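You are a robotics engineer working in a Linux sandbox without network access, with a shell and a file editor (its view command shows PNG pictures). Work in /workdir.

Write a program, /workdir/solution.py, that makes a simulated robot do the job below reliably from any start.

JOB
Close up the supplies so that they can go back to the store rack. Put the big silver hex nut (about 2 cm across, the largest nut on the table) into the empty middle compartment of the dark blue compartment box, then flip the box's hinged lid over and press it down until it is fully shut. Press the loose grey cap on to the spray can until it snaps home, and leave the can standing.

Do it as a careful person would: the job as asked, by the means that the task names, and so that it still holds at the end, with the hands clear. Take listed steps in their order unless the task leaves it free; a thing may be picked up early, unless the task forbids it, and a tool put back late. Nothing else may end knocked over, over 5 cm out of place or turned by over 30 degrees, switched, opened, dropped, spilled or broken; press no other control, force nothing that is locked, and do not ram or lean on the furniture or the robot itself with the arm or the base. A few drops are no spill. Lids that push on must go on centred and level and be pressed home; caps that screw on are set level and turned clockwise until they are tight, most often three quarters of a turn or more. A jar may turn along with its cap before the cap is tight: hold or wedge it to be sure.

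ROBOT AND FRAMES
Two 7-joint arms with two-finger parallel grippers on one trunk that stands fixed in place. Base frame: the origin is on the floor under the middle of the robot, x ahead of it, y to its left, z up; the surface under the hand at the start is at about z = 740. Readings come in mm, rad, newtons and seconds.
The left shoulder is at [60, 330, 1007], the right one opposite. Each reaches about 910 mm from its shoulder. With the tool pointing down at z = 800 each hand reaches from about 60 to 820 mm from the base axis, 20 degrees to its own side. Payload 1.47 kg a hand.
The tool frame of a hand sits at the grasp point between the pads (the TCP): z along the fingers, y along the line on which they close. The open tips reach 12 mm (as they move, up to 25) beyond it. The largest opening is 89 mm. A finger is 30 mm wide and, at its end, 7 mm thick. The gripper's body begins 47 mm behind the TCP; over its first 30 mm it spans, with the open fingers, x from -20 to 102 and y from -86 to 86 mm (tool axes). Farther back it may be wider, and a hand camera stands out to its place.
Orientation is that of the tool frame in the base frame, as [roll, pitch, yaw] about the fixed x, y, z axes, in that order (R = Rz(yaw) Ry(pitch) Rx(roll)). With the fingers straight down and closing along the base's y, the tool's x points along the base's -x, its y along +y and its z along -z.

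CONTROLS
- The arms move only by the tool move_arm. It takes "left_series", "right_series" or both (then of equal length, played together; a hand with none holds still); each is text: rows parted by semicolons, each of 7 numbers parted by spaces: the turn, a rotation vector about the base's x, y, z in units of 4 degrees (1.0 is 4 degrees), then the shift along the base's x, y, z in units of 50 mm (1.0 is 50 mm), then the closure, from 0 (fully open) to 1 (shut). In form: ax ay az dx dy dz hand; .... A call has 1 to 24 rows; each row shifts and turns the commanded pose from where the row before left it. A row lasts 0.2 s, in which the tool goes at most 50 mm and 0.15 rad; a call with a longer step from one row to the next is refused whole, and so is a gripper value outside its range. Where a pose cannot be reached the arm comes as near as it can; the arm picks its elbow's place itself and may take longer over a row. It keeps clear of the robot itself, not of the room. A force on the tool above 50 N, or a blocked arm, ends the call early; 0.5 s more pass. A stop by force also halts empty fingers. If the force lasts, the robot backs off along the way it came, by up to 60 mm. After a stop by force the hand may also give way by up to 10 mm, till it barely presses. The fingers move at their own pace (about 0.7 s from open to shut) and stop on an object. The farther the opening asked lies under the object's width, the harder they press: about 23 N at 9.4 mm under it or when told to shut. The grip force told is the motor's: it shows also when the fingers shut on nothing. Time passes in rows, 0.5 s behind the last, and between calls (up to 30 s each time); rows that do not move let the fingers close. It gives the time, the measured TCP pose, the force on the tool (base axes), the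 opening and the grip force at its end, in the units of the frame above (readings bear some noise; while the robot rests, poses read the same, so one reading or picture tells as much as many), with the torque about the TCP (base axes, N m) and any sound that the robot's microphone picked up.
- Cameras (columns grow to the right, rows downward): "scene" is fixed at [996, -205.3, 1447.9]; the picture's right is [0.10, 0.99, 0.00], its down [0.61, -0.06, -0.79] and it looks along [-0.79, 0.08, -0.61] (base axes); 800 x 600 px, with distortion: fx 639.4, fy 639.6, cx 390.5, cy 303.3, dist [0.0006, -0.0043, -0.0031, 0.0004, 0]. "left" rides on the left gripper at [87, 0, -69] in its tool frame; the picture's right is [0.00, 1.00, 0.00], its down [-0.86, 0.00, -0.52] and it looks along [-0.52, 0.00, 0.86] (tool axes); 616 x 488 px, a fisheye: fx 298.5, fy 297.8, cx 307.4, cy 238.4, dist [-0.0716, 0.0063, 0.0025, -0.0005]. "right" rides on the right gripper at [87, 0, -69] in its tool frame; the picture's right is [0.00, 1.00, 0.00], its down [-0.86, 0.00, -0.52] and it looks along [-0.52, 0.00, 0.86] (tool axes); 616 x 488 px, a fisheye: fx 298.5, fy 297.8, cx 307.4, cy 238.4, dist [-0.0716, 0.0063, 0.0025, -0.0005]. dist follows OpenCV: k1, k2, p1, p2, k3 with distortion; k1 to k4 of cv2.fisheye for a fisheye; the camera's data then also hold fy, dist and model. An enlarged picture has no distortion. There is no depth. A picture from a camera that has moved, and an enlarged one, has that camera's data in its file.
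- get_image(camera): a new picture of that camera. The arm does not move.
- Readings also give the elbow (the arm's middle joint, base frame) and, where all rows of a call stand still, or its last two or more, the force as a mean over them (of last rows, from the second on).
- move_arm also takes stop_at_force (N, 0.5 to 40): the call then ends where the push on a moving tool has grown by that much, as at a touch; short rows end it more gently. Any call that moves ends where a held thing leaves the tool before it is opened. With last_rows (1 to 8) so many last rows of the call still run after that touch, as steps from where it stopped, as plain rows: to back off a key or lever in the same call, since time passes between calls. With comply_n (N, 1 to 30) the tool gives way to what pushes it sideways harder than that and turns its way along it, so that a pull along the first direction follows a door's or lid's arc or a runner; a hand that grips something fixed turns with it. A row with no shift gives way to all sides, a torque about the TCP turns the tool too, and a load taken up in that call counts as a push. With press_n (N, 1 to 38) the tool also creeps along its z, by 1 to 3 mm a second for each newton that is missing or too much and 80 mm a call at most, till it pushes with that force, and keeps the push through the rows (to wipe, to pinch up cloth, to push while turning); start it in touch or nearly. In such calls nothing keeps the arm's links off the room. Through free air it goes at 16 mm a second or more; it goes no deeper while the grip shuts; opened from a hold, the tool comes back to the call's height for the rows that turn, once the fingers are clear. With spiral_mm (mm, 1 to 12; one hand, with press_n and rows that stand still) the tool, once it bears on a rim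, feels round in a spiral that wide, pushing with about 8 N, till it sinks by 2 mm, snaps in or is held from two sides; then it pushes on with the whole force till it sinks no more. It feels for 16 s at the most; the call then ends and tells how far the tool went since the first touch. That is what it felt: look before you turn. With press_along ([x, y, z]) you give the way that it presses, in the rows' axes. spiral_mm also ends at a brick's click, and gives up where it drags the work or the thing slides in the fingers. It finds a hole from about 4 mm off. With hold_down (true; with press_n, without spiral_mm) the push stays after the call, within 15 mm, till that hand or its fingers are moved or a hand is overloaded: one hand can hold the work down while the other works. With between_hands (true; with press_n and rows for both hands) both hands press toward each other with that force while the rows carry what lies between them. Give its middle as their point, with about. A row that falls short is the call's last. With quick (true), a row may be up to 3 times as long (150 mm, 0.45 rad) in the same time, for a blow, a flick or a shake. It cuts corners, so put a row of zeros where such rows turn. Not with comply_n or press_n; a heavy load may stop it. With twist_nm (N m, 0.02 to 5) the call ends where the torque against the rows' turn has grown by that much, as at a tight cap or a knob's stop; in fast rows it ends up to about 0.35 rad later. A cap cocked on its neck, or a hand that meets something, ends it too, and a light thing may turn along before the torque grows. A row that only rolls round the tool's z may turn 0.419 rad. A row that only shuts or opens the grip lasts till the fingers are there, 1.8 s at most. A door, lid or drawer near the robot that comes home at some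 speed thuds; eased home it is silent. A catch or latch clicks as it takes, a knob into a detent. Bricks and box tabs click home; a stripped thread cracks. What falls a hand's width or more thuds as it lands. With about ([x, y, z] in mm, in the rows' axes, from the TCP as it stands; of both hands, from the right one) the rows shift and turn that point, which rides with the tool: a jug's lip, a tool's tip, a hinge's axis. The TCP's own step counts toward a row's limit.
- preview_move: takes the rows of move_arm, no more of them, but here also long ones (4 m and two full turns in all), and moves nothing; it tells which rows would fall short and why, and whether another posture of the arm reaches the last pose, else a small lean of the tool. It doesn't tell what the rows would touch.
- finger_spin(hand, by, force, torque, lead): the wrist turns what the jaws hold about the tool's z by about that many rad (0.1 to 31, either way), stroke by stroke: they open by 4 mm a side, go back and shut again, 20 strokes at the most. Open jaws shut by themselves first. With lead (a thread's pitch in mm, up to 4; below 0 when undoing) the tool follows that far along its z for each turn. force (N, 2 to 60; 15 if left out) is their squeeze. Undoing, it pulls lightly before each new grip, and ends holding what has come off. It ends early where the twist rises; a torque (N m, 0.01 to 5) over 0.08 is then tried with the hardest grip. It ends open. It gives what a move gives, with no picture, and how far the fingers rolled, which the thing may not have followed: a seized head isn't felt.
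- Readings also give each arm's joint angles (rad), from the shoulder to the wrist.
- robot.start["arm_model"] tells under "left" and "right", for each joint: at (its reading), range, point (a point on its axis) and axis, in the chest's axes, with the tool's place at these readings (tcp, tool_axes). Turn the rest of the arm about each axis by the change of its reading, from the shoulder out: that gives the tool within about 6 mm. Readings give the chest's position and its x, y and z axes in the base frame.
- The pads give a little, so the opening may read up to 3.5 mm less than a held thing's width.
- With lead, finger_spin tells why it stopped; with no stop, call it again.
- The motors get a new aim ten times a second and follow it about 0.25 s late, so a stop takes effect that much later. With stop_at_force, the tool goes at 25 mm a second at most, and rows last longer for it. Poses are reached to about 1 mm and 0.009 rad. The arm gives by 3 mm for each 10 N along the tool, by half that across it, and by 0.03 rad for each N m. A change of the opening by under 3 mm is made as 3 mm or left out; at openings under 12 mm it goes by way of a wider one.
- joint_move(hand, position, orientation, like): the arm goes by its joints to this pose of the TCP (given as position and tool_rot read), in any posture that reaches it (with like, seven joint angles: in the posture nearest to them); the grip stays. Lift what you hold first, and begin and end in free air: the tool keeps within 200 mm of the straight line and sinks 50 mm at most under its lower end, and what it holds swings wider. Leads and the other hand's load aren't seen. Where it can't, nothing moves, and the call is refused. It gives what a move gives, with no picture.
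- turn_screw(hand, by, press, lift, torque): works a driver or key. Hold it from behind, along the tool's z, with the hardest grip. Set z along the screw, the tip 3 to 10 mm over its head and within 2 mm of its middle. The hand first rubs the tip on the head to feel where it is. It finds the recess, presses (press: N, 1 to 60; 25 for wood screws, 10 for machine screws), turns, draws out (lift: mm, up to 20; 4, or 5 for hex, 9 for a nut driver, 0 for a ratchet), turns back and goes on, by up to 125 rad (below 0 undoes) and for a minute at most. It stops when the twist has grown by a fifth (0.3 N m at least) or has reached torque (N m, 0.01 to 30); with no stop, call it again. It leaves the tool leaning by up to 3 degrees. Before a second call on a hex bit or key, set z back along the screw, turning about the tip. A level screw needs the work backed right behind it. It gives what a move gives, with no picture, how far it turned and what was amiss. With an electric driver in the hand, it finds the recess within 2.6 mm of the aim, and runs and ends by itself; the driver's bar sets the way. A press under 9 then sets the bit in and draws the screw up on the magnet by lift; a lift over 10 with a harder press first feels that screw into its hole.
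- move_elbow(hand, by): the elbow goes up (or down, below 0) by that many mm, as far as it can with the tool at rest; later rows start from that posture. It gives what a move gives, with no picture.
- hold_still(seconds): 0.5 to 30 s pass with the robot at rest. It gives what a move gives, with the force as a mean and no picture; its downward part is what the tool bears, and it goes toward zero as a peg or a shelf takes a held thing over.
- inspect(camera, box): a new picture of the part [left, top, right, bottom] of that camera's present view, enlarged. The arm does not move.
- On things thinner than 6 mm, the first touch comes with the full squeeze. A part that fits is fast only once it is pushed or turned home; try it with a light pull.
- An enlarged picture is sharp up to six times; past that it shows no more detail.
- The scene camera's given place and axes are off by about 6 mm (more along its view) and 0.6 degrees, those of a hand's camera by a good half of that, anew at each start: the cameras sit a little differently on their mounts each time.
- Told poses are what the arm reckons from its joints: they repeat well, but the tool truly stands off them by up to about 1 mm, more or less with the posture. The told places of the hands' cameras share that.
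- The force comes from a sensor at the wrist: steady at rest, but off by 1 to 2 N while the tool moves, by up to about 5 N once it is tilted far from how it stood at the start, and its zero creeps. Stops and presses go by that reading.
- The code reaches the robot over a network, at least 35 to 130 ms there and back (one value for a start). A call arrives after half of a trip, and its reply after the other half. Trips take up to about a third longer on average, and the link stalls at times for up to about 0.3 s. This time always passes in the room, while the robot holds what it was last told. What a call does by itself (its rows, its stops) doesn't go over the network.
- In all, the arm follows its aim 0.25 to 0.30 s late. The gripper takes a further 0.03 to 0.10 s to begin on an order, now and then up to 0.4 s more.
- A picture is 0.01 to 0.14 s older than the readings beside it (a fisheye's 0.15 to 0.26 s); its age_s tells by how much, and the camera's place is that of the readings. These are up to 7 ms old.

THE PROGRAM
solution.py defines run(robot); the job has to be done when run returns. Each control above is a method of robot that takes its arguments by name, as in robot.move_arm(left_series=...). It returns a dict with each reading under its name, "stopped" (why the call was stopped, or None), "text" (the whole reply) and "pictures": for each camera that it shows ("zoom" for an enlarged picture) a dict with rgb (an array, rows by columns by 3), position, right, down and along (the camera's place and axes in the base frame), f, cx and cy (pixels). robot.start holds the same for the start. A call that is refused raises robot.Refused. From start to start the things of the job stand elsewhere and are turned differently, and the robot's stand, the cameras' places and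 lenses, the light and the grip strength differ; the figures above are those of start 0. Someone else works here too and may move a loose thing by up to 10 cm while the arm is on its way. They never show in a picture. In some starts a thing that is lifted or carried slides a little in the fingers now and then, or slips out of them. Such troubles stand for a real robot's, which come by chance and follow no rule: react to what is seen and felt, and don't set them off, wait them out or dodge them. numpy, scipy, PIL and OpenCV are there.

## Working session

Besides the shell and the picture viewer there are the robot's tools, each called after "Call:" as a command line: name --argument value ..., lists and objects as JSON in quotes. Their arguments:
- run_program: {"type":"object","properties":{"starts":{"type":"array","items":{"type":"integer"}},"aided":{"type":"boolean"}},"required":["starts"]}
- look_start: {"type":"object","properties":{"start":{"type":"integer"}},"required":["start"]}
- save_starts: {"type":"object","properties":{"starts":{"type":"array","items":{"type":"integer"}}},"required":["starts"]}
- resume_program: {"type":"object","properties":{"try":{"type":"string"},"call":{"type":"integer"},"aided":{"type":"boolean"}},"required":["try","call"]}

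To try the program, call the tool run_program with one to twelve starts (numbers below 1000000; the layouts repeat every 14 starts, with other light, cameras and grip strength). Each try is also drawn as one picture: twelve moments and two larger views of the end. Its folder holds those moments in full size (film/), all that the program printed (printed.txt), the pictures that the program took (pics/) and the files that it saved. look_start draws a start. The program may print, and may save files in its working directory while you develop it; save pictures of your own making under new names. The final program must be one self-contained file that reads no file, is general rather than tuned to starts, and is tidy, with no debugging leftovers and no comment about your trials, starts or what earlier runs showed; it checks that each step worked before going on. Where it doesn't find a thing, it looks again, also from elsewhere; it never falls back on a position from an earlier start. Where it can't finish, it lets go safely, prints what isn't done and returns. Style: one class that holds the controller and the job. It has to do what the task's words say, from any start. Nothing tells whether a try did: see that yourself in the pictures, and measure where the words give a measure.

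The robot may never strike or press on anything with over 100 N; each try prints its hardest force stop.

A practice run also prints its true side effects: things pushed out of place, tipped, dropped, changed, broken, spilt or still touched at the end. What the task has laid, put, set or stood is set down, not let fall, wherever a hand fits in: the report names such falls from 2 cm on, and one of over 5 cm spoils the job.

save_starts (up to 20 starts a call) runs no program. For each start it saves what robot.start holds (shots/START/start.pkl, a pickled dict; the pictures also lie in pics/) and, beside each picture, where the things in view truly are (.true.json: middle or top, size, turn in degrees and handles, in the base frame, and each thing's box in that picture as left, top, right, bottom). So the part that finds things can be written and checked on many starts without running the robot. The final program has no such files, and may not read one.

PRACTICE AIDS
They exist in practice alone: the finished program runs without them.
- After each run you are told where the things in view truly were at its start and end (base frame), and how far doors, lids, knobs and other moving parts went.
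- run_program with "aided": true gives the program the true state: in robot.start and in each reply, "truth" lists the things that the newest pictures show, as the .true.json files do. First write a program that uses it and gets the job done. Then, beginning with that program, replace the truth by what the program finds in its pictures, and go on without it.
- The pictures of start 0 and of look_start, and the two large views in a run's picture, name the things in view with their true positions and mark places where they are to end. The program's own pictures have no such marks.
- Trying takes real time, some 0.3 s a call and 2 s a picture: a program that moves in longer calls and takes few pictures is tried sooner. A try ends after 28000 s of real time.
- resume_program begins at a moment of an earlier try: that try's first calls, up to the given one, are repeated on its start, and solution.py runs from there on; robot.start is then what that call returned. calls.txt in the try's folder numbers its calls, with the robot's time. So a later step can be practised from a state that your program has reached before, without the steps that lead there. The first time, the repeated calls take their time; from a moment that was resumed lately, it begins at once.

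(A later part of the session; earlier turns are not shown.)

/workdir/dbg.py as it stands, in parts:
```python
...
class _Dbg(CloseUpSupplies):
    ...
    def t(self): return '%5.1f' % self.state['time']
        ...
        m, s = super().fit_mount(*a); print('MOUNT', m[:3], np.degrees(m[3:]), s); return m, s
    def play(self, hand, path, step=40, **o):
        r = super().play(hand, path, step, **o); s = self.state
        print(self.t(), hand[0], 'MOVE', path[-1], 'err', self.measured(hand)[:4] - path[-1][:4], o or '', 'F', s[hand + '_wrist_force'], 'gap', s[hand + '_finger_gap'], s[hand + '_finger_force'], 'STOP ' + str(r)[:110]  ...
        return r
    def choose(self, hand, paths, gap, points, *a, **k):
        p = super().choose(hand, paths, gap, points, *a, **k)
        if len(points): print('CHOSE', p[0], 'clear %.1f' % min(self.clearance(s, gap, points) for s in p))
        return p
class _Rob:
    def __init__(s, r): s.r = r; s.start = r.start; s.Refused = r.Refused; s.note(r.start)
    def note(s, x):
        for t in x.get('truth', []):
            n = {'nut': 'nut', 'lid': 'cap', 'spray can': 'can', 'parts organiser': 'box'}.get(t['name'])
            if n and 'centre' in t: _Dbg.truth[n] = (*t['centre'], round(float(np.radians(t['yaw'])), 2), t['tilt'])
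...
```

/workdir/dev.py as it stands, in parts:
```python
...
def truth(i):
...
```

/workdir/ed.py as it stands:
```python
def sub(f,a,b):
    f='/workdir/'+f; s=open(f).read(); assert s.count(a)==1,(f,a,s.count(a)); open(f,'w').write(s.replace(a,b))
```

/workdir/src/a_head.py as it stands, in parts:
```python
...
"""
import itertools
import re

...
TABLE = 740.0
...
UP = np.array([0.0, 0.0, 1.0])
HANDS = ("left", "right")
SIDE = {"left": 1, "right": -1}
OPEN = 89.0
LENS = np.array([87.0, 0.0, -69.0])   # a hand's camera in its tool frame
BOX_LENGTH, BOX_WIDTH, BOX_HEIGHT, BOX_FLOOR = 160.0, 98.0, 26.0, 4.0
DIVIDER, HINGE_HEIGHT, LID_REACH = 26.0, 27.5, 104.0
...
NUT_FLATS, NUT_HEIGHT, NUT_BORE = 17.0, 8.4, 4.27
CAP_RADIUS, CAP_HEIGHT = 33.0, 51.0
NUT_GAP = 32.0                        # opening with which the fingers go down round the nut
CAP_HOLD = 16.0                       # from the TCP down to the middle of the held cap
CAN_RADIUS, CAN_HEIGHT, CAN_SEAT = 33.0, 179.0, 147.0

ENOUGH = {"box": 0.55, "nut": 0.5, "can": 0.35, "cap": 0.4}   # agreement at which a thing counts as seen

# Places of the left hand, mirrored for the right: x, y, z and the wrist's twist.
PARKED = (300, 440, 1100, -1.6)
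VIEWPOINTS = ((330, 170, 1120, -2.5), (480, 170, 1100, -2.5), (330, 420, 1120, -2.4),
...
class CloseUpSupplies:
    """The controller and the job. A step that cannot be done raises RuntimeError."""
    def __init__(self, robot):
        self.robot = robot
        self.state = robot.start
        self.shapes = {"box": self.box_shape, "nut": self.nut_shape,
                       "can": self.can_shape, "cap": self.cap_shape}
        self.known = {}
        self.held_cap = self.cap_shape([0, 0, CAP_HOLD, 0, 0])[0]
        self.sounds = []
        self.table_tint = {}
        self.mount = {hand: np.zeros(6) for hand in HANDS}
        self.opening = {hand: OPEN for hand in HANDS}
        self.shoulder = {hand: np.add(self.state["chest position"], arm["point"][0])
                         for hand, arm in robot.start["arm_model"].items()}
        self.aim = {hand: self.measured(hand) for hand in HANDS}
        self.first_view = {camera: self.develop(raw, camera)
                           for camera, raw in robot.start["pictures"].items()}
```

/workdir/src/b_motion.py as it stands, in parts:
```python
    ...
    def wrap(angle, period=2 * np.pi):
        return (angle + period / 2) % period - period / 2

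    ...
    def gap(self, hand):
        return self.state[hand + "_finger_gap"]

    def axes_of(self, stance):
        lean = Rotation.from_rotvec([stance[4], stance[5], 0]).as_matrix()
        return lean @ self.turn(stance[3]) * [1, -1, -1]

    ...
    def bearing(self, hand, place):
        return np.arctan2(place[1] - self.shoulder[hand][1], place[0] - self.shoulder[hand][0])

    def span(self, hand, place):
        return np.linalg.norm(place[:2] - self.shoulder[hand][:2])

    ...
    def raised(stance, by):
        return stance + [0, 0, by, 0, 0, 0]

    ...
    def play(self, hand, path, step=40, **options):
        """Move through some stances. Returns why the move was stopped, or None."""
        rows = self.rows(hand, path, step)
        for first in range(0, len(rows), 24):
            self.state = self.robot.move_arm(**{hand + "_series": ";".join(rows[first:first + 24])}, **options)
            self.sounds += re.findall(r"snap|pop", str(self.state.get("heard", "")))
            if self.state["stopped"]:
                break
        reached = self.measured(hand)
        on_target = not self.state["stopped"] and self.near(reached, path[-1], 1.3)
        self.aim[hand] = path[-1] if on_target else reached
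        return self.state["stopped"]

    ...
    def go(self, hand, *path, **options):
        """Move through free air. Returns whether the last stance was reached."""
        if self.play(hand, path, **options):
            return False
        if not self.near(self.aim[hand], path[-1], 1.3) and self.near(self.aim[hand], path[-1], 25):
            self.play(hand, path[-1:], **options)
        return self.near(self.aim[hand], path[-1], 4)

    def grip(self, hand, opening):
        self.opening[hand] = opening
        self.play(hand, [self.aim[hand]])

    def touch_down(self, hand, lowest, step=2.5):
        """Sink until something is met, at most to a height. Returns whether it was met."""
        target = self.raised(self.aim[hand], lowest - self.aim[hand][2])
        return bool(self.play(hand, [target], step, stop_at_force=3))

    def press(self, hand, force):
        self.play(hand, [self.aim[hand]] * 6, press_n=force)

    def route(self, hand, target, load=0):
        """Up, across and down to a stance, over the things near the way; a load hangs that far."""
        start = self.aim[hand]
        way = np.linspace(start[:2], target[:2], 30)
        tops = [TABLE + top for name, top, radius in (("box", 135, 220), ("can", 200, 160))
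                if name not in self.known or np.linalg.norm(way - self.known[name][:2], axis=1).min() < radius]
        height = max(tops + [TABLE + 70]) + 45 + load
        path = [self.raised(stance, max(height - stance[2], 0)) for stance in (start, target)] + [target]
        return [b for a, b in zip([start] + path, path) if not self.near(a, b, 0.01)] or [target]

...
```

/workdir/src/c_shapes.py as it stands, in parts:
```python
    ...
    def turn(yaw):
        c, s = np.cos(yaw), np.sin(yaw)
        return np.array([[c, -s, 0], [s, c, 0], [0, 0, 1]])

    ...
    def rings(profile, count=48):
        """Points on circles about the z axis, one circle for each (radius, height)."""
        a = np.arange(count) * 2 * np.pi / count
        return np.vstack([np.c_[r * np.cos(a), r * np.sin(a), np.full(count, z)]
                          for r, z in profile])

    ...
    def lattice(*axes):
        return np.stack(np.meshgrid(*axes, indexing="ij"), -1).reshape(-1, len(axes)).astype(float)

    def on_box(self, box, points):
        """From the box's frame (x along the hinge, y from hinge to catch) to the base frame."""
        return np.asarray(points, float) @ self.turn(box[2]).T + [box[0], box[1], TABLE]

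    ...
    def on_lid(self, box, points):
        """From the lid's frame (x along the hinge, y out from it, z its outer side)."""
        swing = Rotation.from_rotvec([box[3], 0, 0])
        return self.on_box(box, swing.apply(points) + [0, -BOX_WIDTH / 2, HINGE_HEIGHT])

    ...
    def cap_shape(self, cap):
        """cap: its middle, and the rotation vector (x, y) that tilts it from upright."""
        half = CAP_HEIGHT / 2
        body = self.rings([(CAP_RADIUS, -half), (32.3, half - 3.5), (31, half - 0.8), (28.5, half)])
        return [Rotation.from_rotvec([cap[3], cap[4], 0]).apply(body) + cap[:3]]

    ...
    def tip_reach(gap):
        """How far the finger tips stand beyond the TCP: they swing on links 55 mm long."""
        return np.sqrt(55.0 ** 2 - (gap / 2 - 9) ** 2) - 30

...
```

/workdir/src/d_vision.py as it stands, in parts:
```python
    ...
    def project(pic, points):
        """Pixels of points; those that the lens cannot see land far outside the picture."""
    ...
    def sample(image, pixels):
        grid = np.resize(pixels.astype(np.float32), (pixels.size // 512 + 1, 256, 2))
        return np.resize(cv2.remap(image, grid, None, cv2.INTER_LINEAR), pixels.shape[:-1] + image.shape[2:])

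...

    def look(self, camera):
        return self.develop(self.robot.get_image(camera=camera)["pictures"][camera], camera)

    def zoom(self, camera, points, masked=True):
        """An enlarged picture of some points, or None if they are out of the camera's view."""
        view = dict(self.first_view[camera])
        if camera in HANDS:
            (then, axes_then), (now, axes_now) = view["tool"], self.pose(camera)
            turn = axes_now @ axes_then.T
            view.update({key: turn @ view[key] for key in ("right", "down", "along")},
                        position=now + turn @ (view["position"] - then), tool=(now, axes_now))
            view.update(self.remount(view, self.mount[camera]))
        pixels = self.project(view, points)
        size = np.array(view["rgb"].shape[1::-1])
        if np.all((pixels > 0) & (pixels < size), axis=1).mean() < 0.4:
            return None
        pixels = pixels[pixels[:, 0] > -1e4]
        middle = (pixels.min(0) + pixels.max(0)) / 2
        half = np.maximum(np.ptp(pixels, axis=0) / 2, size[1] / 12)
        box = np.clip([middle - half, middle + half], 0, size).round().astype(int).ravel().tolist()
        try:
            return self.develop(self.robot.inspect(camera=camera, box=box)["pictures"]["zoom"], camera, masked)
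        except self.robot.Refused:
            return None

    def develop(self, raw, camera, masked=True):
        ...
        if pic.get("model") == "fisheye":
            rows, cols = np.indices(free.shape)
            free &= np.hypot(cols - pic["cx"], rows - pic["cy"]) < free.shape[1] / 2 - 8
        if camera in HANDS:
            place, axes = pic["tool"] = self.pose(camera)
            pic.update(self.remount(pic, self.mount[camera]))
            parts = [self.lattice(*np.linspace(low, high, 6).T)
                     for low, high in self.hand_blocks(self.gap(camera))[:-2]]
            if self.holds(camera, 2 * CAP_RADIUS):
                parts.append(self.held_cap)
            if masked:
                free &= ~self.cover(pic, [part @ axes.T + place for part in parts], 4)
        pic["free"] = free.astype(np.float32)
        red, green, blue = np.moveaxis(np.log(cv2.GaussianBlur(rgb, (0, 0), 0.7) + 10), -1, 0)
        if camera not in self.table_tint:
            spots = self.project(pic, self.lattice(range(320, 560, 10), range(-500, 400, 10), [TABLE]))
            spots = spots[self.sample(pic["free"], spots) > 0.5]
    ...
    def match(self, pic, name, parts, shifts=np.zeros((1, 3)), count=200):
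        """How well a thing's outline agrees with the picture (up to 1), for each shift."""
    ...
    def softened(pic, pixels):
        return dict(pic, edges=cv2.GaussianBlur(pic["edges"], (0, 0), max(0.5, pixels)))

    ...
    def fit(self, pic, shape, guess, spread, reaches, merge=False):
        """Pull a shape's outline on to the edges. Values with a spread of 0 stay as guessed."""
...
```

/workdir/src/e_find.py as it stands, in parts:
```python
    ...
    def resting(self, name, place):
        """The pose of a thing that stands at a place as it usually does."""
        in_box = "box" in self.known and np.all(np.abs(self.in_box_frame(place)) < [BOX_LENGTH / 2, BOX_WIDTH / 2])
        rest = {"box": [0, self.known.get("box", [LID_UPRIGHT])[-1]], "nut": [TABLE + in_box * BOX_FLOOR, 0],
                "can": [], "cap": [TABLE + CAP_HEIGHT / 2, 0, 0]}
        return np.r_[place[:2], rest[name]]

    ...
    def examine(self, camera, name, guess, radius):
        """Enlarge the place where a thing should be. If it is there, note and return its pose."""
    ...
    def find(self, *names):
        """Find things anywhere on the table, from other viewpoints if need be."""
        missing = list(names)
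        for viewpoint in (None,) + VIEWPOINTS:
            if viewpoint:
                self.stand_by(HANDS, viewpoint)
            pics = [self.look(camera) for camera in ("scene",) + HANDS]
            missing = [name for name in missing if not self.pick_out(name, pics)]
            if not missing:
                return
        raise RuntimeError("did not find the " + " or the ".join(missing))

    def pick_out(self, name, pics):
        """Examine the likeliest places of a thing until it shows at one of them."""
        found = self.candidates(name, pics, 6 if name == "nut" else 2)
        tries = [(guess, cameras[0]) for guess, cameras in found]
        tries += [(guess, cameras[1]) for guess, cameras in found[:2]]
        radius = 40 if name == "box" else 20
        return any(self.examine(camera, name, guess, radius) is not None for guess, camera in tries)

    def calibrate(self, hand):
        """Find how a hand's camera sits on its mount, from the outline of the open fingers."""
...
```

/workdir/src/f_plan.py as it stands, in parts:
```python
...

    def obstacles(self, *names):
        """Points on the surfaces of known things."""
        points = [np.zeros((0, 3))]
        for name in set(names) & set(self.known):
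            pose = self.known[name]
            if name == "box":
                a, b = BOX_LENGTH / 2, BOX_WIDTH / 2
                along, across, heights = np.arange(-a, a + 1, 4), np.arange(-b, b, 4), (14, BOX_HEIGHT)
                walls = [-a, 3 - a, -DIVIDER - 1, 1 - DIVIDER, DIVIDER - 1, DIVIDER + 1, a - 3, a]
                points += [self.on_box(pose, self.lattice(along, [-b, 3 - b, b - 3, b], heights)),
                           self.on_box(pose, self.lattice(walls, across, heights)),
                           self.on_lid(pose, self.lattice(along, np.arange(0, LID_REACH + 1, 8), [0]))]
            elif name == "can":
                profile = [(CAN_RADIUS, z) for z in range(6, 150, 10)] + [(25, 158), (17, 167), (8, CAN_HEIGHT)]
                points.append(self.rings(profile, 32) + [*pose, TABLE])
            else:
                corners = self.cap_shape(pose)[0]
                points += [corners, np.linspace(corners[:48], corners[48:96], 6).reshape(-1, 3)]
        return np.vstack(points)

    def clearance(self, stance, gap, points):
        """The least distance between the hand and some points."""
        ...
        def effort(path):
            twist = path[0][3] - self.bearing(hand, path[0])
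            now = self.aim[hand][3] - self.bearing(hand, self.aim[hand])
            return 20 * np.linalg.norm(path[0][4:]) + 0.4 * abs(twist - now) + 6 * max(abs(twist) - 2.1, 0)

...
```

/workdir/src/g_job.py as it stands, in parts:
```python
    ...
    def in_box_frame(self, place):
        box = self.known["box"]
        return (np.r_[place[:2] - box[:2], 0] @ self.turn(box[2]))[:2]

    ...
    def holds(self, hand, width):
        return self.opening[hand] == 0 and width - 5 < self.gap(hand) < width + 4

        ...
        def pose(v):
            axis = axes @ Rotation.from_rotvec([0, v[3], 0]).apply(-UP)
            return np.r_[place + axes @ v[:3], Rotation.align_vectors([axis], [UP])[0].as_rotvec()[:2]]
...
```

View /workdir/v/m.png

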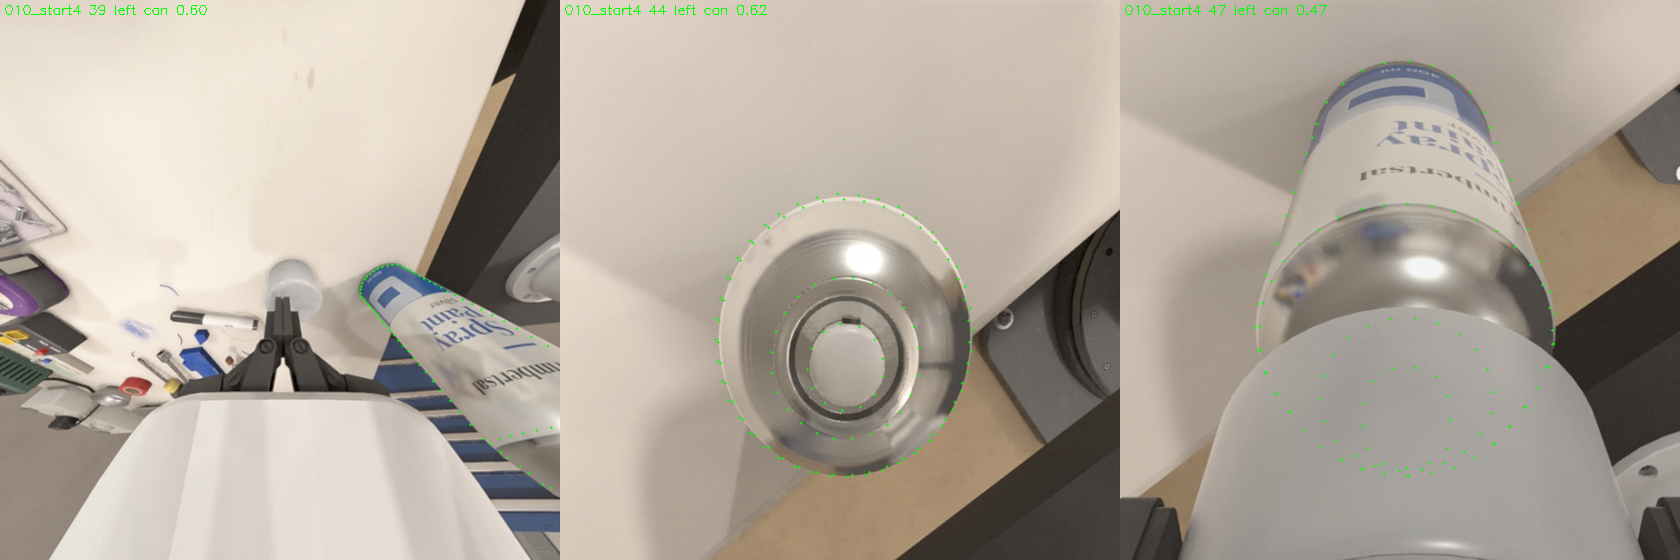

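```bash
cd /workdir; cp -r src src_v1; python3 - <<'EOF'
from ed import sub
sub('src/a_head.py','import itertools\n','import heapq\nimport itertools\n')
sub('src/a_head.py','NUT_GAP = 32.0 ','NUT_GAP = 28.0 ')
sub('src/a_head.py','{"box": 0.55, "nut": 0.5, "can": 0.35, "cap": 0.4}','{"box": 0.55, "nut": 0.58, "can": 0.42, "cap": 0.55}')
sub('src/a_head.py','''        self.sounds = []
''','''        self.sounds = []
        self.laid = set()         # things that were set down where they belong
        self.shunned = []         # stances that were out of reach or blocked
        self.taken_at = {}        # for each hand, the stance of its last grasp
        self.settled = True
''')
sub('src/a_head.py','''# Places of the left''','''TRIES = 8

# Places of the left''')
s=open('src/b_motion.py').read()
a=s.index('    def route(')
s=s[:a]+'''    def route(self, hand, target):
        """Up and across to above a stance, over the things near the way."""
        start = self.aim[hand]
        way = np.linspace(start[:2], target[:2], 30)
        tops = [top for name, top, radius in (("box", 135, 260), ("can", 200, 200))
                if name not in self.known or np.linalg.norm(way - self.known[name][:2], axis=1).min() < radius]
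        height = TABLE + max(tops + [70]) + (65 if self.holds(hand, "cap") else 45)
        return [self.raised(stance, max(height - stance[2], 0)) for stance in (start, target)]

    def travel(self, hand, target):
        """Go to a stance: briskly over the things, feeling the way down between them."""
        route = self.route(hand, target)
        return self.go(hand, *route) and (route[-1][2] == target[2] or self.creep(hand, target))

    def reachable(self, hand, path):
        rows = self.rows(hand, self.route(hand, path[0]) + path, step=250, turn_step=0.8)
        return "short" not in self.robot.preview_move(**{hand + "_series": ";".join(rows[:24])})["text"]

    def stand_by(self, hands, place):
        """Take hands to their own sides, first the one that is in the other's way."""
        for hand in sorted(hands, key=lambda h: self.aim[h][1] * SIDE[h]):
            point = np.array(place[:3]) * [1, SIDE[hand], 1]
            twist = np.clip(self.twist(hand, self.aim[hand]), -2, 2) if place is PARKED else place[3] * SIDE[hand]
            target = self.stance(hand, point, self.bearing(hand, point) + twist)
            if not self.near(self.aim[hand], target, 10):
                self.travel(hand, target)
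'''
open('src/b_motion.py','w').write(s)
sub('src/a_head.py','PARKED = (300, 440, 1100, -1.6)','PARKED = (300, 440, 1100)')
sub('src/b_motion.py','''    def span(''','''    def twist(self, hand, stance):
        return stance[3] - self.bearing(hand, stance)

    def span(''')
sub('src/b_motion.py','''    def axes_of(''','''    def holds(self, hand, name):
        low, high = {"nut": (5, 22), "cap": (45, 72)}[name]
        return self.opening[hand] == 0 and low < self.gap(hand) < high and self.state[hand + "_finger_force"] > 5

    def axes_of(''')
sub('src/b_motion.py','''            self.state = self.robot.move_arm(**{hand + "_series": ";".join(rows[first:first + 24])}, **options)
            self.sounds += re.findall(r"snap|pop", str(self.state.get("heard", "")))
''','''            self.note(self.robot.move_arm(**{hand + "_series": ";".join(rows[first:first + 24])}, **options))
            self.settled = False
''')
sub('src/b_motion.py','''    def play(''','''    def note(self, reply):
        self.state = reply
        self.sounds += re.findall(r"snap|pop", str(reply.get("heard", "")))

    def settle(self):
        """Pictures lag behind the readings, so let the arms come to rest for them."""
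        if not self.settled:
            self.note(self.robot.hold_still(seconds=0.5))
            self.settled = True

    def play(''')
sub('src/b_motion.py','''    def grip(''','''    def creep(self, hand, *path):
        """Like go, but slowly, and ending at a touch."""
        return self.go(hand, *path, step=5, stop_at_force=5)

    def grip(''')
sub('src/d_vision.py','''    def look(self, camera):
''','''    def look(self, camera):
        self.settle()
''')
sub('src/d_vision.py','''        view = dict(self.first_view[camera])
''','''        self.settle()
        view = dict(self.first_view[camera])
''')
sub('src/d_vision.py','self.holds(camera, 2 * CAP_RADIUS)','self.holds(camera, "cap")')
s=open('src/f_plan.py').read()
a=s.index('    def choose(')
s=s[:a]+'''    def effort(self, hand, stance):
        """What speaks against a stance: its lean, the wrist's twist and the arm's stretch."""
        twist = self.twist(hand, stance)
        wrist = self.span(hand, stance[:3] - 250 * self.axes_of(stance)[:, 2])
        return (20 * np.linalg.norm(stance[4:]) + 0.4 * abs(twist - self.twist(hand, self.aim[hand]))
                + 6 * max(abs(twist) - 2.1, 0) + 0.2 * max(210 - wrist, wrist - 670, 0))

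    def choose(self, hand, options, gap, around=(), room=1):
        """Of some (cost, path), the reachable one that is cheapest and has room between things."""
        points = self.obstacles(around)
        queue = [(cost + self.effort(hand, path[0]), False, k) for k, (cost, path) in enumerate(options)]
        heapq.heapify(queue)
        limit = len(self.shunned) + 30
        while queue and len(self.shunned) < limit:
            cost, has_room, k = heapq.heappop(queue)
            path = options[k][1]
            if any(h == hand and np.all(np.abs(path[0] - stance) < [10, 10, 10, 0.35, 0.06, 0.06])
                   for h, stance in self.shunned):
                continue
            if not has_room:
                free = min(self.clearance(stance, gap, points) for stance in path)
                if free > 1:
                    heapq.heappush(queue, (cost + 20 * max(1 - free / room, 0), True, k))
            elif self.reachable(hand, path):
                return path
            else:
                self.shunned.append((hand, path[0]))
        raise RuntimeError("there is no way for the hand")

    def clutter(self, hand, name, radius, gap):
        """A function of a grasp: the share of the ground under the fingers that is not bare."""
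        pic = self.look(hand)
        tones = np.dstack([pic["light"] / 0.8, pic["cool"] / 0.3, pic["green"] / 0.15])
        ring = self.rings([(radius + 4, 0)]) + np.r_[self.known[name][:2], TABLE]
        bare = np.median(self.sample(tones, self.project(pic, ring)), 0)
        odd = (np.abs(tones - bare).max(-1) > 1) * pic["free"]
        out = gap / 2 + np.array([1, 6, 11, 16])
        soles = self.lattice(range(-18, 19, 6), np.r_[-out, out], [self.tip_reach(gap)])

        def share(stance):
            spots = (soles @ self.axes_of(stance).T + stance[:3]) * [1, 1, 0] + UP * (TABLE + 10)
            return self.sample(odd, self.project(pic, spots)).mean()
        return share

    @staticmethod
    def leans(*angles):
        """Upright, and leaning by each angle in eight directions."""
        ways = np.arange(8) * np.pi / 4
        return [np.zeros(2)] + [a * np.array([np.cos(w), np.sin(w)]) for a in angles for w in ways]

    def survey(self, hand, name):
        """Hold the hand's camera over a thing and measure it; search for it if it has gone."""
        for _ in range(3):
            height = 200 if name == "nut" and self.apart("nut", "can") > 280 else 265
            lens = np.r_[self.known[name][:2], TABLE + height - LENS[2]]
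            views = [(0.1 * aside, [self.stance(hand, lens, self.aim[hand][3] + a, offset=LENS + [aside - 20, 0, 0])])
                     for a in np.radians(range(0, 360, 30)) for aside in (0, 60)]
            view = self.choose(hand, views, OPEN)[0]
            if self.travel(hand, view) or self.travel(hand, view):
                if self.examine(hand, name, self.known[name], 20) is not None:
                    return self.known[name]
                self.find(name)
        raise RuntimeError(f"could not make out the {name} from above")

    def apart(self, a, b):
        return np.linalg.norm(self.known[a][:2] - self.known[b][:2])

    def still_there(self, hand, name, tolerance):
        """Measure a thing again from where the hand is. Returns whether it has stayed."""
        before = self.known[name]
        now = self.examine(hand, name, before, 12)
        return now is not None and np.linalg.norm(now[:2] - before[:2]) < tolerance

    def neighbours(self, hand, name, *others):
        """Those of some things that stand near one, with their places made sure of."""
        near = [other for other in others if self.apart(name, other) < 330]
        for other in near:
            if all(self.examine(camera, other, self.known[other], 20) is None for camera in (hand, "scene")):
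                self.pick_out(other, [self.look(camera) for camera in CAMERAS])
        return near

'''
s=s.replace('def obstacles(self, *names):','def obstacles(self, names):').replace('for name in set(names) & set(self.known):','for name in names:')
open('src/f_plan.py','w').write(s)
sub('src/a_head.py','SIDE = {','CAMERAS = ("scene",) + HANDS\nSIDE = {')
sub('src/e_find.py','("scene",) + HANDS','CAMERAS')
open('src/g_job.py','w').write('''    # ----------------------------------------------------------------- grasping

    def grasp(self, hand, name, stance):
        """Go down round a thing, shut the fingers and lift. Returns whether the hand holds it."""
        opening = self.opening[hand]
        self.creep(hand, self.raised(stance, 40), stance)
        if self.aim[hand][2] > stance[2] + 3:
            self.shunned.append((hand, stance))
            return False
        self.taken_at[hand] = stance
        self.laid.discard(name)
        self.grip(hand, 0)
        if not self.holds(hand, name):
            self.grip(hand, opening)
        self.go(hand, self.raised(stance, 40), step=15)
        return self.holds(hand, name)

    def put_back(self, hand):
        """Set down what the hand holds, where it was taken."""
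        if self.holds(hand, "nut") or self.holds(hand, "cap"):
            if self.travel(hand, self.raised(self.taken_at[hand], 25)):
                self.touch_down(hand, self.taken_at[hand][2] - 20)
            self.grip(hand, min(self.gap(hand) + 12, OPEN))

    # ------------------------------------------------------------------ the nut

    def nut_grasps(self, hand):
        """Ways to take the nut, each with its cost: best is deep, mid-pad and on two flats."""
        nut = self.known["nut"]
        pitches = (0, 0.1, -0.1, 0.2, -0.2, 0.32, -0.32, 0.45, -0.45, 0.6, -0.6)
        for k, pitch, roll, aside in itertools.product(range(24), pitches, (0, 0.12, -0.12), (0, 5, -5, 9, -9)):
            heading = nut[3] + k * np.pi / 12
            lean = self.turn(heading)[:2, :2] @ [roll, pitch]
            stance = self.stance(hand, nut[:3], heading, lean, (aside, 0, self.tip_reach(NUT_FLATS)))
            slope = self.axes_of(stance)[2, :2]
            lift = 1.2 + np.abs(slope) @ [14, NUT_GAP / 2 + 7] + aside * slope[0]
            bare = lift + abs(slope[1]) * NUT_FLATS / 2
            if bare < NUT_HEIGHT - 3:
                yield bare + 0.4 * abs(aside) + 12 * abs(self.wrap(k * np.pi / 12, np.pi / 3)), self.raised(stance, lift)

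    def pick_nut(self, hand):
        nut = self.known["nut"]
        around = self.neighbours(hand, "nut", "box", "can", "cap")
        clutter = self.clutter(hand, "nut", NUT_FLATS / 2, NUT_GAP)
        options = [(cost + 25 * clutter(stance), [stance]) for cost, stance in self.nut_grasps(hand)]
        stance = self.choose(hand, options, NUT_GAP, around, 8)[0]
        self.opening[hand] = NUT_GAP
        if not (self.travel(hand, self.raised(stance, 50)) and self.still_there(hand, "nut", 5)):
            return False
        return self.grasp(hand, "nut", stance + np.r_[self.known["nut"][:2] - nut[:2], 0, 0, 0, 0])

    def lay_nut_in(self, hand):
        """Set the held nut down on the floor of the middle compartment."""
        box = self.survey(hand, "box")
        if not self.holds(hand, "nut"):
            return
        around = ["box"] + self.neighbours(hand, "box", "can")
        hinge = self.turn(box[2])[:2, 0]
        release = self.gap(hand) + 7
        tips = (0, 0, self.tip_reach(NUT_FLATS))
        options = [(0, [self.stance(hand, self.on_box(box, [0, out, BOX_FLOOR + 2]), box[2] + a, -lean * hinge, tips)])
                   for out in (8, 12, 16) for lean in (0, 0.08, 0.16, 0.22) for a in np.radians(range(0, 360, 15))]
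        place = self.choose(hand, options, release, around, 7)[0]
        if not (self.travel(hand, self.raised(place, 150)) and self.still_there(hand, "box", 3)):
            return
        if abs(self.known["box"][2] - box[2]) > 0.05 or not self.holds(hand, "nut"):
            return
        self.touch_down(hand, place[2] - 5)
        if self.holds(hand, "nut") and self.aim[hand][2] < place[2] + 10:
            self.play(hand, [self.raised(self.aim[hand], 0.7)])
            self.grip(hand, release)
            self.laid.add("nut")
            self.known["nut"] = self.resting("nut", place[:3] + self.axes_of(place) @ tips)

    def stow_nut(self, hand):
        """One go at the nut. Returns True once it is seen lying where it was put."""
        nut = self.survey(hand, "nut")
        if "nut" in self.laid:
            self.neighbours(hand, "nut", "box")
            if np.all(np.abs(self.in_box_frame(nut)) < [DIVIDER, BOX_WIDTH / 2]):
                return True
        self.pick_nut(hand)
        for _ in range(4):
            if self.holds(hand, "nut"):
                self.lay_nut_in(hand)
        return False

    # ------------------------------------------------------------------ the lid

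    def lid_stroke(self, hand, box, along, side, lean):
        """Stances in which the shut fingers, from behind the lid, swing it nearly shut."""
        front = self.turn(box[2])[:, 1]
        heading = box[2] + side * np.pi / 2
        edge = 14 if side % 2 else 7
        angles = np.linspace(box[3] + 0.22, 0.14, 9)
        points = [self.on_lid(np.r_[box[:3], a], [along, 80, 3]) - edge * front for a in angles]
        path = [self.stance(hand, point, heading, lean, (0, 0, self.tip_reach(0))) for point in points]
        return [np.r_[stance[:3], path[0][3:]] for stance in path]

    def swing_lid(self, hand, box, around):
        options = [(0.03 * abs(along), self.lid_stroke(hand, box, along, side, lean))
                   for along in (0, -45, 45) for side in range(4) for lean in self.leans(0.2)]
        stroke = self.choose(hand, options, 0, around, 20)
        if self.travel(hand, self.raised(stroke[0], 52)) and self.still_there(hand, "box", 6):
            self.creep(hand, *stroke)
            self.known["box"] = np.r_[box[:3], 0.14]

    def press_lid(self, hand, box, around):
        """Ease the lid home and press it by its catch. Returns whether it lay flush."""
        catch = self.on_box(box, [0, BOX_WIDTH / 2 - 16, HINGE_HEIGHT + 0.8])
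        options = [(0, [self.stance(hand, catch, self.aim[hand][3] + a, lean, (0, 0, self.tip_reach(0)))])
                   for a in np.radians(range(0, 360, 15)) for lean in self.leans(0.12)]
        shut = self.choose(hand, options, 0, around, 15)[0]
        self.travel(hand, self.raised(shut, 5))
        if not self.near(self.aim[hand], shut, 25) or not self.touch_down(hand, shut[2] - 4, step=0.4):
            return False
        self.press(hand, 8)
        return abs(self.pose(hand)[0][2] - shut[2]) < 3

    def shut_lid(self, hand):
        """One go at the lid. Returns True once it is felt and seen to be shut."""
        self.opening[hand] = 0
        box = self.survey(hand, "box")
        around = self.neighbours(hand, "box", "can", "cap")
        if box[3] > 0.3:
            self.swing_lid(hand, box, around)
            return False
        return self.press_lid(hand, box, around) and abs(self.survey(hand, "box")[3]) < 0.1

    # ------------------------------------------------------------------ the cap

    def pick_cap(self, hand):
        around = self.neighbours(hand, "cap", "can", "box")
        clutter = self.clutter(hand, "cap", CAP_RADIUS, OPEN)
        hold = (0, 0, CAP_HOLD)
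        stances = [self.stance(hand, self.known["cap"][:3], a, offset=hold) for a in np.radians(range(0, 360, 10))]
        stance = self.choose(hand, [(10 * clutter(s), [s]) for s in stances], OPEN, around, 25)[0]
        self.opening[hand] = OPEN
        if self.travel(hand, self.raised(stance, 55)) and self.still_there(hand, "cap", 6):
            self.held_cap = self.cap_shape([*hold, 0, 0])[0]
            self.grasp(hand, "cap", self.stance(hand, self.known["cap"][:3], stance[3], offset=hold))

    def cap_in_hand(self, hand):
        """The held cap's middle and its axis, both in the tool frame: it may have slid."""
        self.settle()
        place, axes = self.pose(hand)
        body = self.cap_shape(np.zeros(5))[0] * [1, -1, -1]

        def shape(values):
            """The body, and the seam round its top that shows from this close."""
            corners = (Rotation.from_rotvec([0, values[3], 0]).apply(body) + values[:3]) @ axes.T + place
            return [corners, corners[96:144]]
        pic = self.zoom(hand, self.lattice([-40, 40], [-34, 34], [-36, 60]) @ axes.T + place, masked=False)
        soft = self.softened(pic, 1.5)
        slides = self.lattice(range(-5, 6), [0], range(-5, 6), [0])
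        starts = []
        for centre in self.lattice([-11, 0, 11], [0], range(-15, 41, 11), np.arange(-0.4, 0.41, 0.04)):
            scores = self.match(soft, "held cap", shape(centre), slides[:, :3] @ axes.T, 80)
            starts.append((scores.max(), centre + slides[scores.argmax()]))
        fits = [self.fit(pic, shape, start, [3, 1, 3, 0.1], (1.5, 0.8, 0.4))
                for _, start in heapq.nlargest(4, starts, key=lambda start: start[0])]
        values = max(fits, key=lambda values: self.match(pic, "held cap", shape(values))[0])
        self.held_cap = (shape(values)[0] - place) @ axes
        return values[:3] * [1, 0, 1], Rotation.from_rotvec([0, values[3], 0]).apply(-UP)

    def cap_seat(self):
        """The cap's pose when it is home on the can."""
        return np.r_[self.known["can"], TABLE + CAN_SEAT + CAP_HEIGHT / 2, 0, 0]

    def set_cap_on(self, hand):
        """Set the held cap on the can, centred and level, and let go of it."""
        self.survey(hand, "can")
        heading, home = self.aim[hand][3], self.cap_seat()
        for _ in range(5):
            if not self.holds(hand, "cap"):
                return
            middle, axis = self.cap_in_hand(hand)
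            lean = np.cross(self.axes_of([0, 0, 0, heading, 0, 0]) @ axis, UP)[:2]
            seat = self.stance(hand, home[:3], heading, lean, middle)
            if self.near(self.aim[hand], self.raised(seat, 44), 2.5):
                break
            self.go(hand, self.raised(seat, 60), self.raised(seat, 44), step=20)
        else:
            return
        if not self.still_there(hand, "can", 4):
            return
        self.sounds.clear()
        if self.touch_down(hand, seat[2] - 14) and self.holds(hand, "cap") and self.aim[hand][2] < seat[2] + 7:
            self.press(hand, 4)
            self.grip(hand, OPEN)
            self.laid.add("cap")
            self.known["cap"] = home
        self.go(hand, self.raised(self.aim[hand], 70), step=20)

    def cap_is_on(self, hand):
        return any(self.examine(camera, "cap", self.cap_seat(), 20) is not None for camera in (hand, "scene"))

    def press_cap(self, hand):
        """Press the cap home with the shut fingers. Returns whether it is there."""
        top = self.cap_seat()[:3] + UP * CAP_HEIGHT / 2
        home = self.stance(hand, top, self.aim[hand][3], offset=(0, 0, self.tip_reach(0)))
        self.grip(hand, 0)
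        self.creep(hand, self.raised(home, 18))
        if not self.touch_down(hand, home[2] - 4):
            return False
        for force in (10, 15, 20, 26):
            self.press(hand, force)
            low = abs(self.pose(hand)[0][2] - home[2]) < 3.5
            if self.sounds[-1:] == ["snap"] or not low:
                break
        self.go(hand, self.raised(home, 45), step=15)
        return low and self.sounds[-1:] != ["pop"]

    def cap_can(self, hand):
        """One go at the cap. Returns True once it is pressed home and seen on the standing can."""
        if "cap" not in self.laid:
            self.survey(hand, "cap")
            self.pick_cap(hand)
            for _ in range(4):
                if self.holds(hand, "cap"):
                    self.set_cap_on(hand)
        if "cap" in self.laid and self.cap_is_on(hand) and self.press_cap(hand) and self.cap_is_on(hand):
            return True
        self.laid.discard("cap")
        return False

    # ------------------------------------------------------------------ the job

    def persist(self, attempt, *names):
        """Repeat an attempt, with the hand that best reaches some things, until it succeeds."""
        stuck = []
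        for _ in range(TRIES):
            hand, other = sorted(HANDS, key=lambda h: (stuck.count(h), max(
                abs(self.span(h, self.known[name]) - 400) for name in names)))
            self.stand_by([other], PARKED)
            try:
                if attempt(hand):
                    return
            except RuntimeError:
                stuck.append(hand)
                if len(stuck) > 2:
                    raise
            finally:
                self.put_back(hand)
        raise RuntimeError(f"it did not work in {TRIES} tries")

    def run(self):
        for hand in HANDS:
            self.calibrate(hand)
        self.find("box", "can", "cap", "nut")
        try:
            self.persist(self.stow_nut, "nut", "box")
            self.persist(self.shut_lid, "box")
        except RuntimeError as error:
            print("NOT DONE box", error)
        try:
            self.persist(self.cap_can, "cap", "can")
        except RuntimeError as error:
            print("NOT DONE cap", error)
        self.stand_by(HANDS, PARKED)


def run(robot):
    CloseUpSupplies(robot).run()
''')
sub('src/b_motion.py','def touch_down(self, hand, lowest, step=2.5):','def touch_down(self, hand, lowest, step=3.5):')
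sub('dbg.py','''    def choose(self, hand, paths, gap, points, *a, **k):
        p = super().choose(hand, paths, gap, points, *a, **k)
        if len(points): print('CHOSE', p[0], 'clear %.1f' % min(self.clearance(s, gap, points) for s in p))
        return p
''','''    def choose(self, hand, options, gap, around=(), room=1):
        try: p = super().choose(hand, options, gap, around, room)
        except RuntimeError: print('NOWAY', hand); raise
        if around: print('CHOSE', p[0], 'cost %.1f' % [c for c, q in options if q is p][0], 'clear %.1f' % min(self.clearance(s, gap, self.obstacles(around)) for s in p))
        return p
    def cap_in_hand(self, hand):
        m, a = super().cap_in_hand(hand); p, ax = self.pose(hand); t = self.truth.get('cap')
        print('INHAND', m, 'tilt %.3f' % a[0], t and ((np.array(t[:3]) - p) @ ax, t[4])); return m, a
def _traced(n):
    f = getattr(CloseUpSupplies, n)
    def g(self, *a, **k):
        print(self.t(), '>>', n, *[x for x in a if isinstance(x, str)]); r = f(self, *a, **k)
        if r is not None: print(self.t(), '<<', n, r)
        return r
    setattr(_Dbg, n, g)
for _n in 'find pick_nut lay_nut_in swing_lid press_lid pick_cap set_cap_on press_cap stow_nut shut_lid cap_can right_cap'.split():
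    if hasattr(CloseUpSupplies, _n): _traced(_n)
''')
EOF
cat > rep.py <<'EOF'
# rep.py prefix : one line for each debug run
import sys,glob,re
ab=dict(find='FIND',pick_nut='pn',lay_nut_in='ln',swing_lid='sw',press_lid='pl',pick_cap='pc',set_cap_on='sc',press_cap='PC',right_cap='RIGHT')
for d in sorted(glob.glob(f'/workdir/runs/{sys.argv[1]}*'),key=lambda d:(d.split('/')[-1][:3],int(d.split('start')[-1].split('_')[0]))):
    o=[];t=''
    for l in open(d+'/printed.txt'):
        w=l.split()
        if len(w)>2 and w[1]=='>>' and w[2] in ab: o.append(ab[w[2]]+(':'+w[3] if w[2]=='find' and len(w)==4 else '' if w[2]=='find' else '.'+w[3][0]))
        elif len(w)>3 and w[1]=='<<' and w[2] in('stow_nut','shut_lid','cap_can') and w[3]=='True': o.append('OK')
        elif 'held thing left' in l: o.append('SLIP')
        elif w and w[0] in('HEARD',): o.append('~'+w[1])
        elif w and w[0] in('NOWAY','PREVIEW','Traceback'): o.append(w[0][:4])
        elif 'NOT DONE' in l or 'Not done' in l: o.append(l.strip())
        if len(w)>2 and w[2]=='MOVE': t=w[0]
    print(d.split('/')[-1],t,' '.join(o))
EOF
./build.sh dbg.py
```

```text
(no output)
```

Call:
run_program --starts '[2,7,12]' --aided true

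```text
start 2: the program ran to its end; ended at 179 s after 151 calls; force stops 0; side effects: none; picture: runs/011_start2/film.png
truly, at the start (base frame, mm): nut middle [494.0, -217.0, 744.0], turned -3.0 degrees; parts organiser top [335.0, -331.0, 743.0], turned 131.0 degrees; organiser lid middle [373.0, -298.0, 818.0], turned to 91.2 degrees (shut 0.0, open 92.0); spray can middle [306.0, 152.0, 829.0], turned -120.0 degrees; terminal block middle [376.0, -377.0, 750.0], turned 146.0 degrees; terminal block middle [395.0, -341.0, 751.0], turned -137.0 degrees; terminal block middle [376.0, -353.0, 750.0], turned 134.0 degrees; terminal block middle [357.0, -370.0, 748.0], turned 124.0 degrees; terminal block middle [349.0, -399.0, 750.0], turned 159.0 degrees; parts organiser middle [335.0, -331.0, 753.0], turned 131.0 degrees; terminal block middle [305.0, -295.0, 750.0], turned 110.0 degrees; terminal block middle [330.0, -275.0, 750.0], turned 131.0 degrees; terminal block middle [283.0, -321.0, 750.0], turned 141.0 degrees; terminal block middle [306.0, -277.0, 750.0], turned 109.0 degrees; terminal block middle [282.0, -296.0, 750.0], turned 128.0 degrees; plastic offcut middle [538.0, -329.0, 746.0], turned 151.0 degrees
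truly, at the end (base frame, mm): parts organiser top [336.0, -331.0, 743.0], turned 131.0 degrees; organiser lid middle [336.0, -332.0, 768.0], turned to -0.0 degrees (shut 0.0, open 92.0); spray can middle [306.0, 152.0, 829.0], turned -120.0 degrees; lid middle [306.0, 152.0, 913.0], turned -120.0 degrees; parts organiser middle [336.0, -331.0, 753.0], turned 131.0 degrees; rotary tool switch middle [555.0, 552.0, 786.0], slid to 0.0 (shut 0.0, open 8.0); sanding drum middle [562.0, 453.0, 761.0], turned to 0.0 degrees (shut 0.0, open 360.0); wire offcut middle [537.0, -469.0, 741.0], turned -8.0 degrees; rotary tool middle [555.0, 548.0, 761.0], turned -86.0 degrees; marker pen middle [550.0, 345.0, 749.0], turned -20.0 degrees; plastic offcut middle [538.0, -329.0, 746.0], turned 151.0 degrees; wire offcut middle [562.0, -500.0, 741.0], turned -32.0 degrees; sensor mount plate middle [575.0, -410.0, 746.0], turned -96.0 degrees
truly, parts that move: organiser lid turns from 0 (shut) to 92 (open) degrees: 91.2 at the start, -0 to 91.2 on the way, -0 at the end; glue gun switch slides from 0 (shut) to 8 (open) mm: 0 at the start, 0 to 0 on the way, 0 at the end; glue gun trigger slides from 0 (shut) to 8 (open) mm: -0 at the start, -0 to -0 on the way, -0 at the end; rotary tool switch slides from 0 (shut) to 8 (open) mm: 0 at the start, 0 to 0 on the way, 0 at the end; sanding drum turns from 0 (shut) to 360 (open) degrees: 0 at the start, 0 to 0 on the way, 0 at the end; tape lock slides from 0 (shut) to 6 (open) mm: 0 at the start, 0 to 0 on the way, 0 at the end

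start 7: the program ran to its end; ended at 174 s after 158 calls; force stops 0; side effects: none; picture: runs/011_start7/film.png
truly, at the start (base frame, mm): nut middle [256.0, -60.0, 744.0], turned -57.0 degrees; parts organiser top [346.0, -70.0, 743.0], turned 124.0 degrees; organiser lid middle [388.0, -42.0, 818.0], turned to 91.8 degrees (shut 0.0, open 92.0); spray can middle [396.0, 80.0, 829.0], turned 173.0 degrees; terminal block middle [401.0, -106.0, 748.0], turned 94.0 degrees; terminal block middle [376.0, -118.0, 750.0], turned 133.0 degrees; terminal block middle [350.0, -140.0, 750.0], turned 148.0 degrees; terminal block middle [356.0, -118.0, 750.0], turned 121.0 degrees; terminal block middle [372.0, -96.0, 748.0], turned 123.0 degrees; parts organiser middle [346.0, -70.0, 753.0], turned 124.0 degrees; glue gun trigger middle [568.0, -218.0, 755.0], slid to -0.0 (shut 0.0, open 8.0); cordless glue gun middle [564.0, -219.0, 754.0], turned -129.0 degrees; hook-and-loop roll middle [574.0, -140.0, 747.0], turned -90.0 degrees; terminal block middle [322.0, -35.0, 750.0], turned 103.0 degrees; terminal block middle [348.0, -11.0, 750.0], turned 115.0 degrees; terminal block middle [296.0, -51.0, 750.0], turned 134.0 degrees
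truly, at the end (base frame, mm): organiser lid middle [347.0, -70.0, 768.0], turned to -0.0 degrees (shut 0.0, open 92.0); spray can middle [396.0, 80.0, 829.0], turned 173.0 degrees; sanding drum middle [512.0, 403.0, 761.0], turned to 0.0 degrees (shut 0.0, open 360.0); rotary tool middle [505.0, 498.0, 761.0], turned -86.0 degrees; plastic offcut middle [488.0, -379.0, 746.0], turned 151.0 degrees; lid middle [396.0, 79.0, 914.0], turned -90.0 degrees; sensor mount plate middle [525.0, -460.0, 746.0], turned -96.0 degrees; marker pen middle [500.0, 295.0, 749.0], turned -20.0 degrees; plastic offcut middle [545.0, 336.0, 746.0], turned 84.0 degrees
truly, parts that move: organiser lid turns from 0 (shut) to 92 (open) degrees: 91.8 at the start, -0 to 91.8 on the way, -0 at the end; glue gun trigger slides from 0 (shut) to 8 (open) mm: -0 at the start, -0 to -0 on the way, -0 at the end; glue gun switch slides from 0 (shut) to 8 (open) mm: 0 at the start, 0 to 0 on the way, 0 at the end; rotary tool switch slides from 0 (shut) to 8 (open) mm: 0 at the start, 0 to 0 on the way, 0 at the end; sanding drum turns from 0 (shut) to 360 (open) degrees: 0 at the start, 0 to 0 on the way, 0 at the end; tape lock slides from 0 (shut) to 6 (open) mm: 0 at the start, 0 to 0 on the way, 0 at the end; tape hook slides from 0 (shut) to 58 (open) mm: -0 at the start, -0 to -0 on the way, -0 at the end

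start 12: the program ran to its end; ended at 153 s after 121 calls; force stops 0; side effects: none; picture: runs/011_start12/film.png
truly, at the start (base frame, mm): nut middle [300.0, 85.0, 744.0], turned -4.0 degrees; parts organiser top [247.0, -213.0, 743.0], turned -107.0 degrees; organiser lid middle [199.0, -198.0, 818.0], turned to 91.9 degrees (shut 0.0, open 92.0); spray can middle [365.0, 329.0, 829.0], turned 50.0 degrees; terminal block middle [298.0, -163.0, 750.0], turned -94.0 degrees; terminal block middle [270.0, -177.0, 748.0], turned -108.0 degrees; terminal block middle [258.0, -154.0, 748.0], turned -87.0 degrees; lid middle [380.0, 230.0, 766.0], turned -90.0 degrees; terminal block middle [241.0, -167.0, 750.0], turned -98.0 degrees; terminal block middle [230.0, -146.0, 750.0], turned -121.0 degrees; parts organiser middle [247.0, -213.0, 753.0], turned -107.0 degrees; terminal block middle [261.0, -260.0, 748.0], turned -78.0 degrees; terminal block middle [232.0, -254.0, 750.0], turned -128.0 degrees; terminal block middle [239.0, -267.0, 750.0], turned -52.0 degrees; terminal block middle [204.0, -244.0, 750.0], turned -103.0 degrees; terminal block middle [215.0, -266.0, 750.0], turned -113.0 degrees
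truly, at the end (base frame, mm): parts organiser top [247.0, -214.0, 743.0], turned -107.0 degrees; organiser lid middle [248.0, -214.0, 768.0], turned to -0.0 degrees (shut 0.0, open 92.0); spray can middle [365.0, 330.0, 829.0], turned 50.0 degrees; lid middle [365.0, 330.0, 913.0], turned -60.0 degrees; rotary tool switch middle [505.0, 502.0, 786.0], slid to 0.0 (shut 0.0, open 8.0); sanding drum middle [512.0, 403.0, 761.0], turned to 0.0 degrees (shut 0.0, open 360.0); rotary tool middle [505.0, 498.0, 761.0], turned -86.0 degrees; wire offcut middle [482.0, 410.0, 741.0], turned -36.0 degrees; plastic offcut middle [488.0, -379.0, 746.0], turned 151.0 degrees; sensor mount plate middle [525.0, -460.0, 746.0], turned -96.0 degrees; parts organiser middle [247.0, -214.0, 753.0], turned -107.0 degrees; marker pen middle [500.0, 295.0, 749.0], turned -20.0 degrees; plastic offcut middle [545.0, 336.0, 746.0], turned 84.0 degrees
truly, parts that move: organiser lid turns from 0 (shut) to 92 (open) degrees: 91.9 at the start, -0 to 91.9 on the way, -0 at the end; glue gun switch slides from 0 (shut) to 8 (open) mm: 0 at the start, 0 to 0 on the way, 0 at the end; sanding drum turns from 0 (shut) to 360 (open) degrees: 0 at the start, 0 to 0 on the way, 0 at the end; rotary tool switch slides from 0 (shut) to 8 (open) mm: 0 at the start, 0 to 0 on the way, 0 at the end; tape hook slides from 0 (shut) to 58 (open) mm: -0 at the start, -0 to -0 on the way, -0 at the end
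```

```bash
cd /workdir; python3 rep.py 011
```

```text
011_start2 178.9 FIND pn.r FIND:nut pn.r ln.r OK sw.r pl.r ~thud OK pc.l sc.l sc.l PC.l ~snap OK
011_start7 174.1 FIND pn.r ln.r OK sw.r pl.r OK pc.l sc.l ~snap PC.l OK
011_start12 153.0 FIND pn.l ln.l OK sw.l pl.l OK pc.l sc.l PC.l ~snap OK
```

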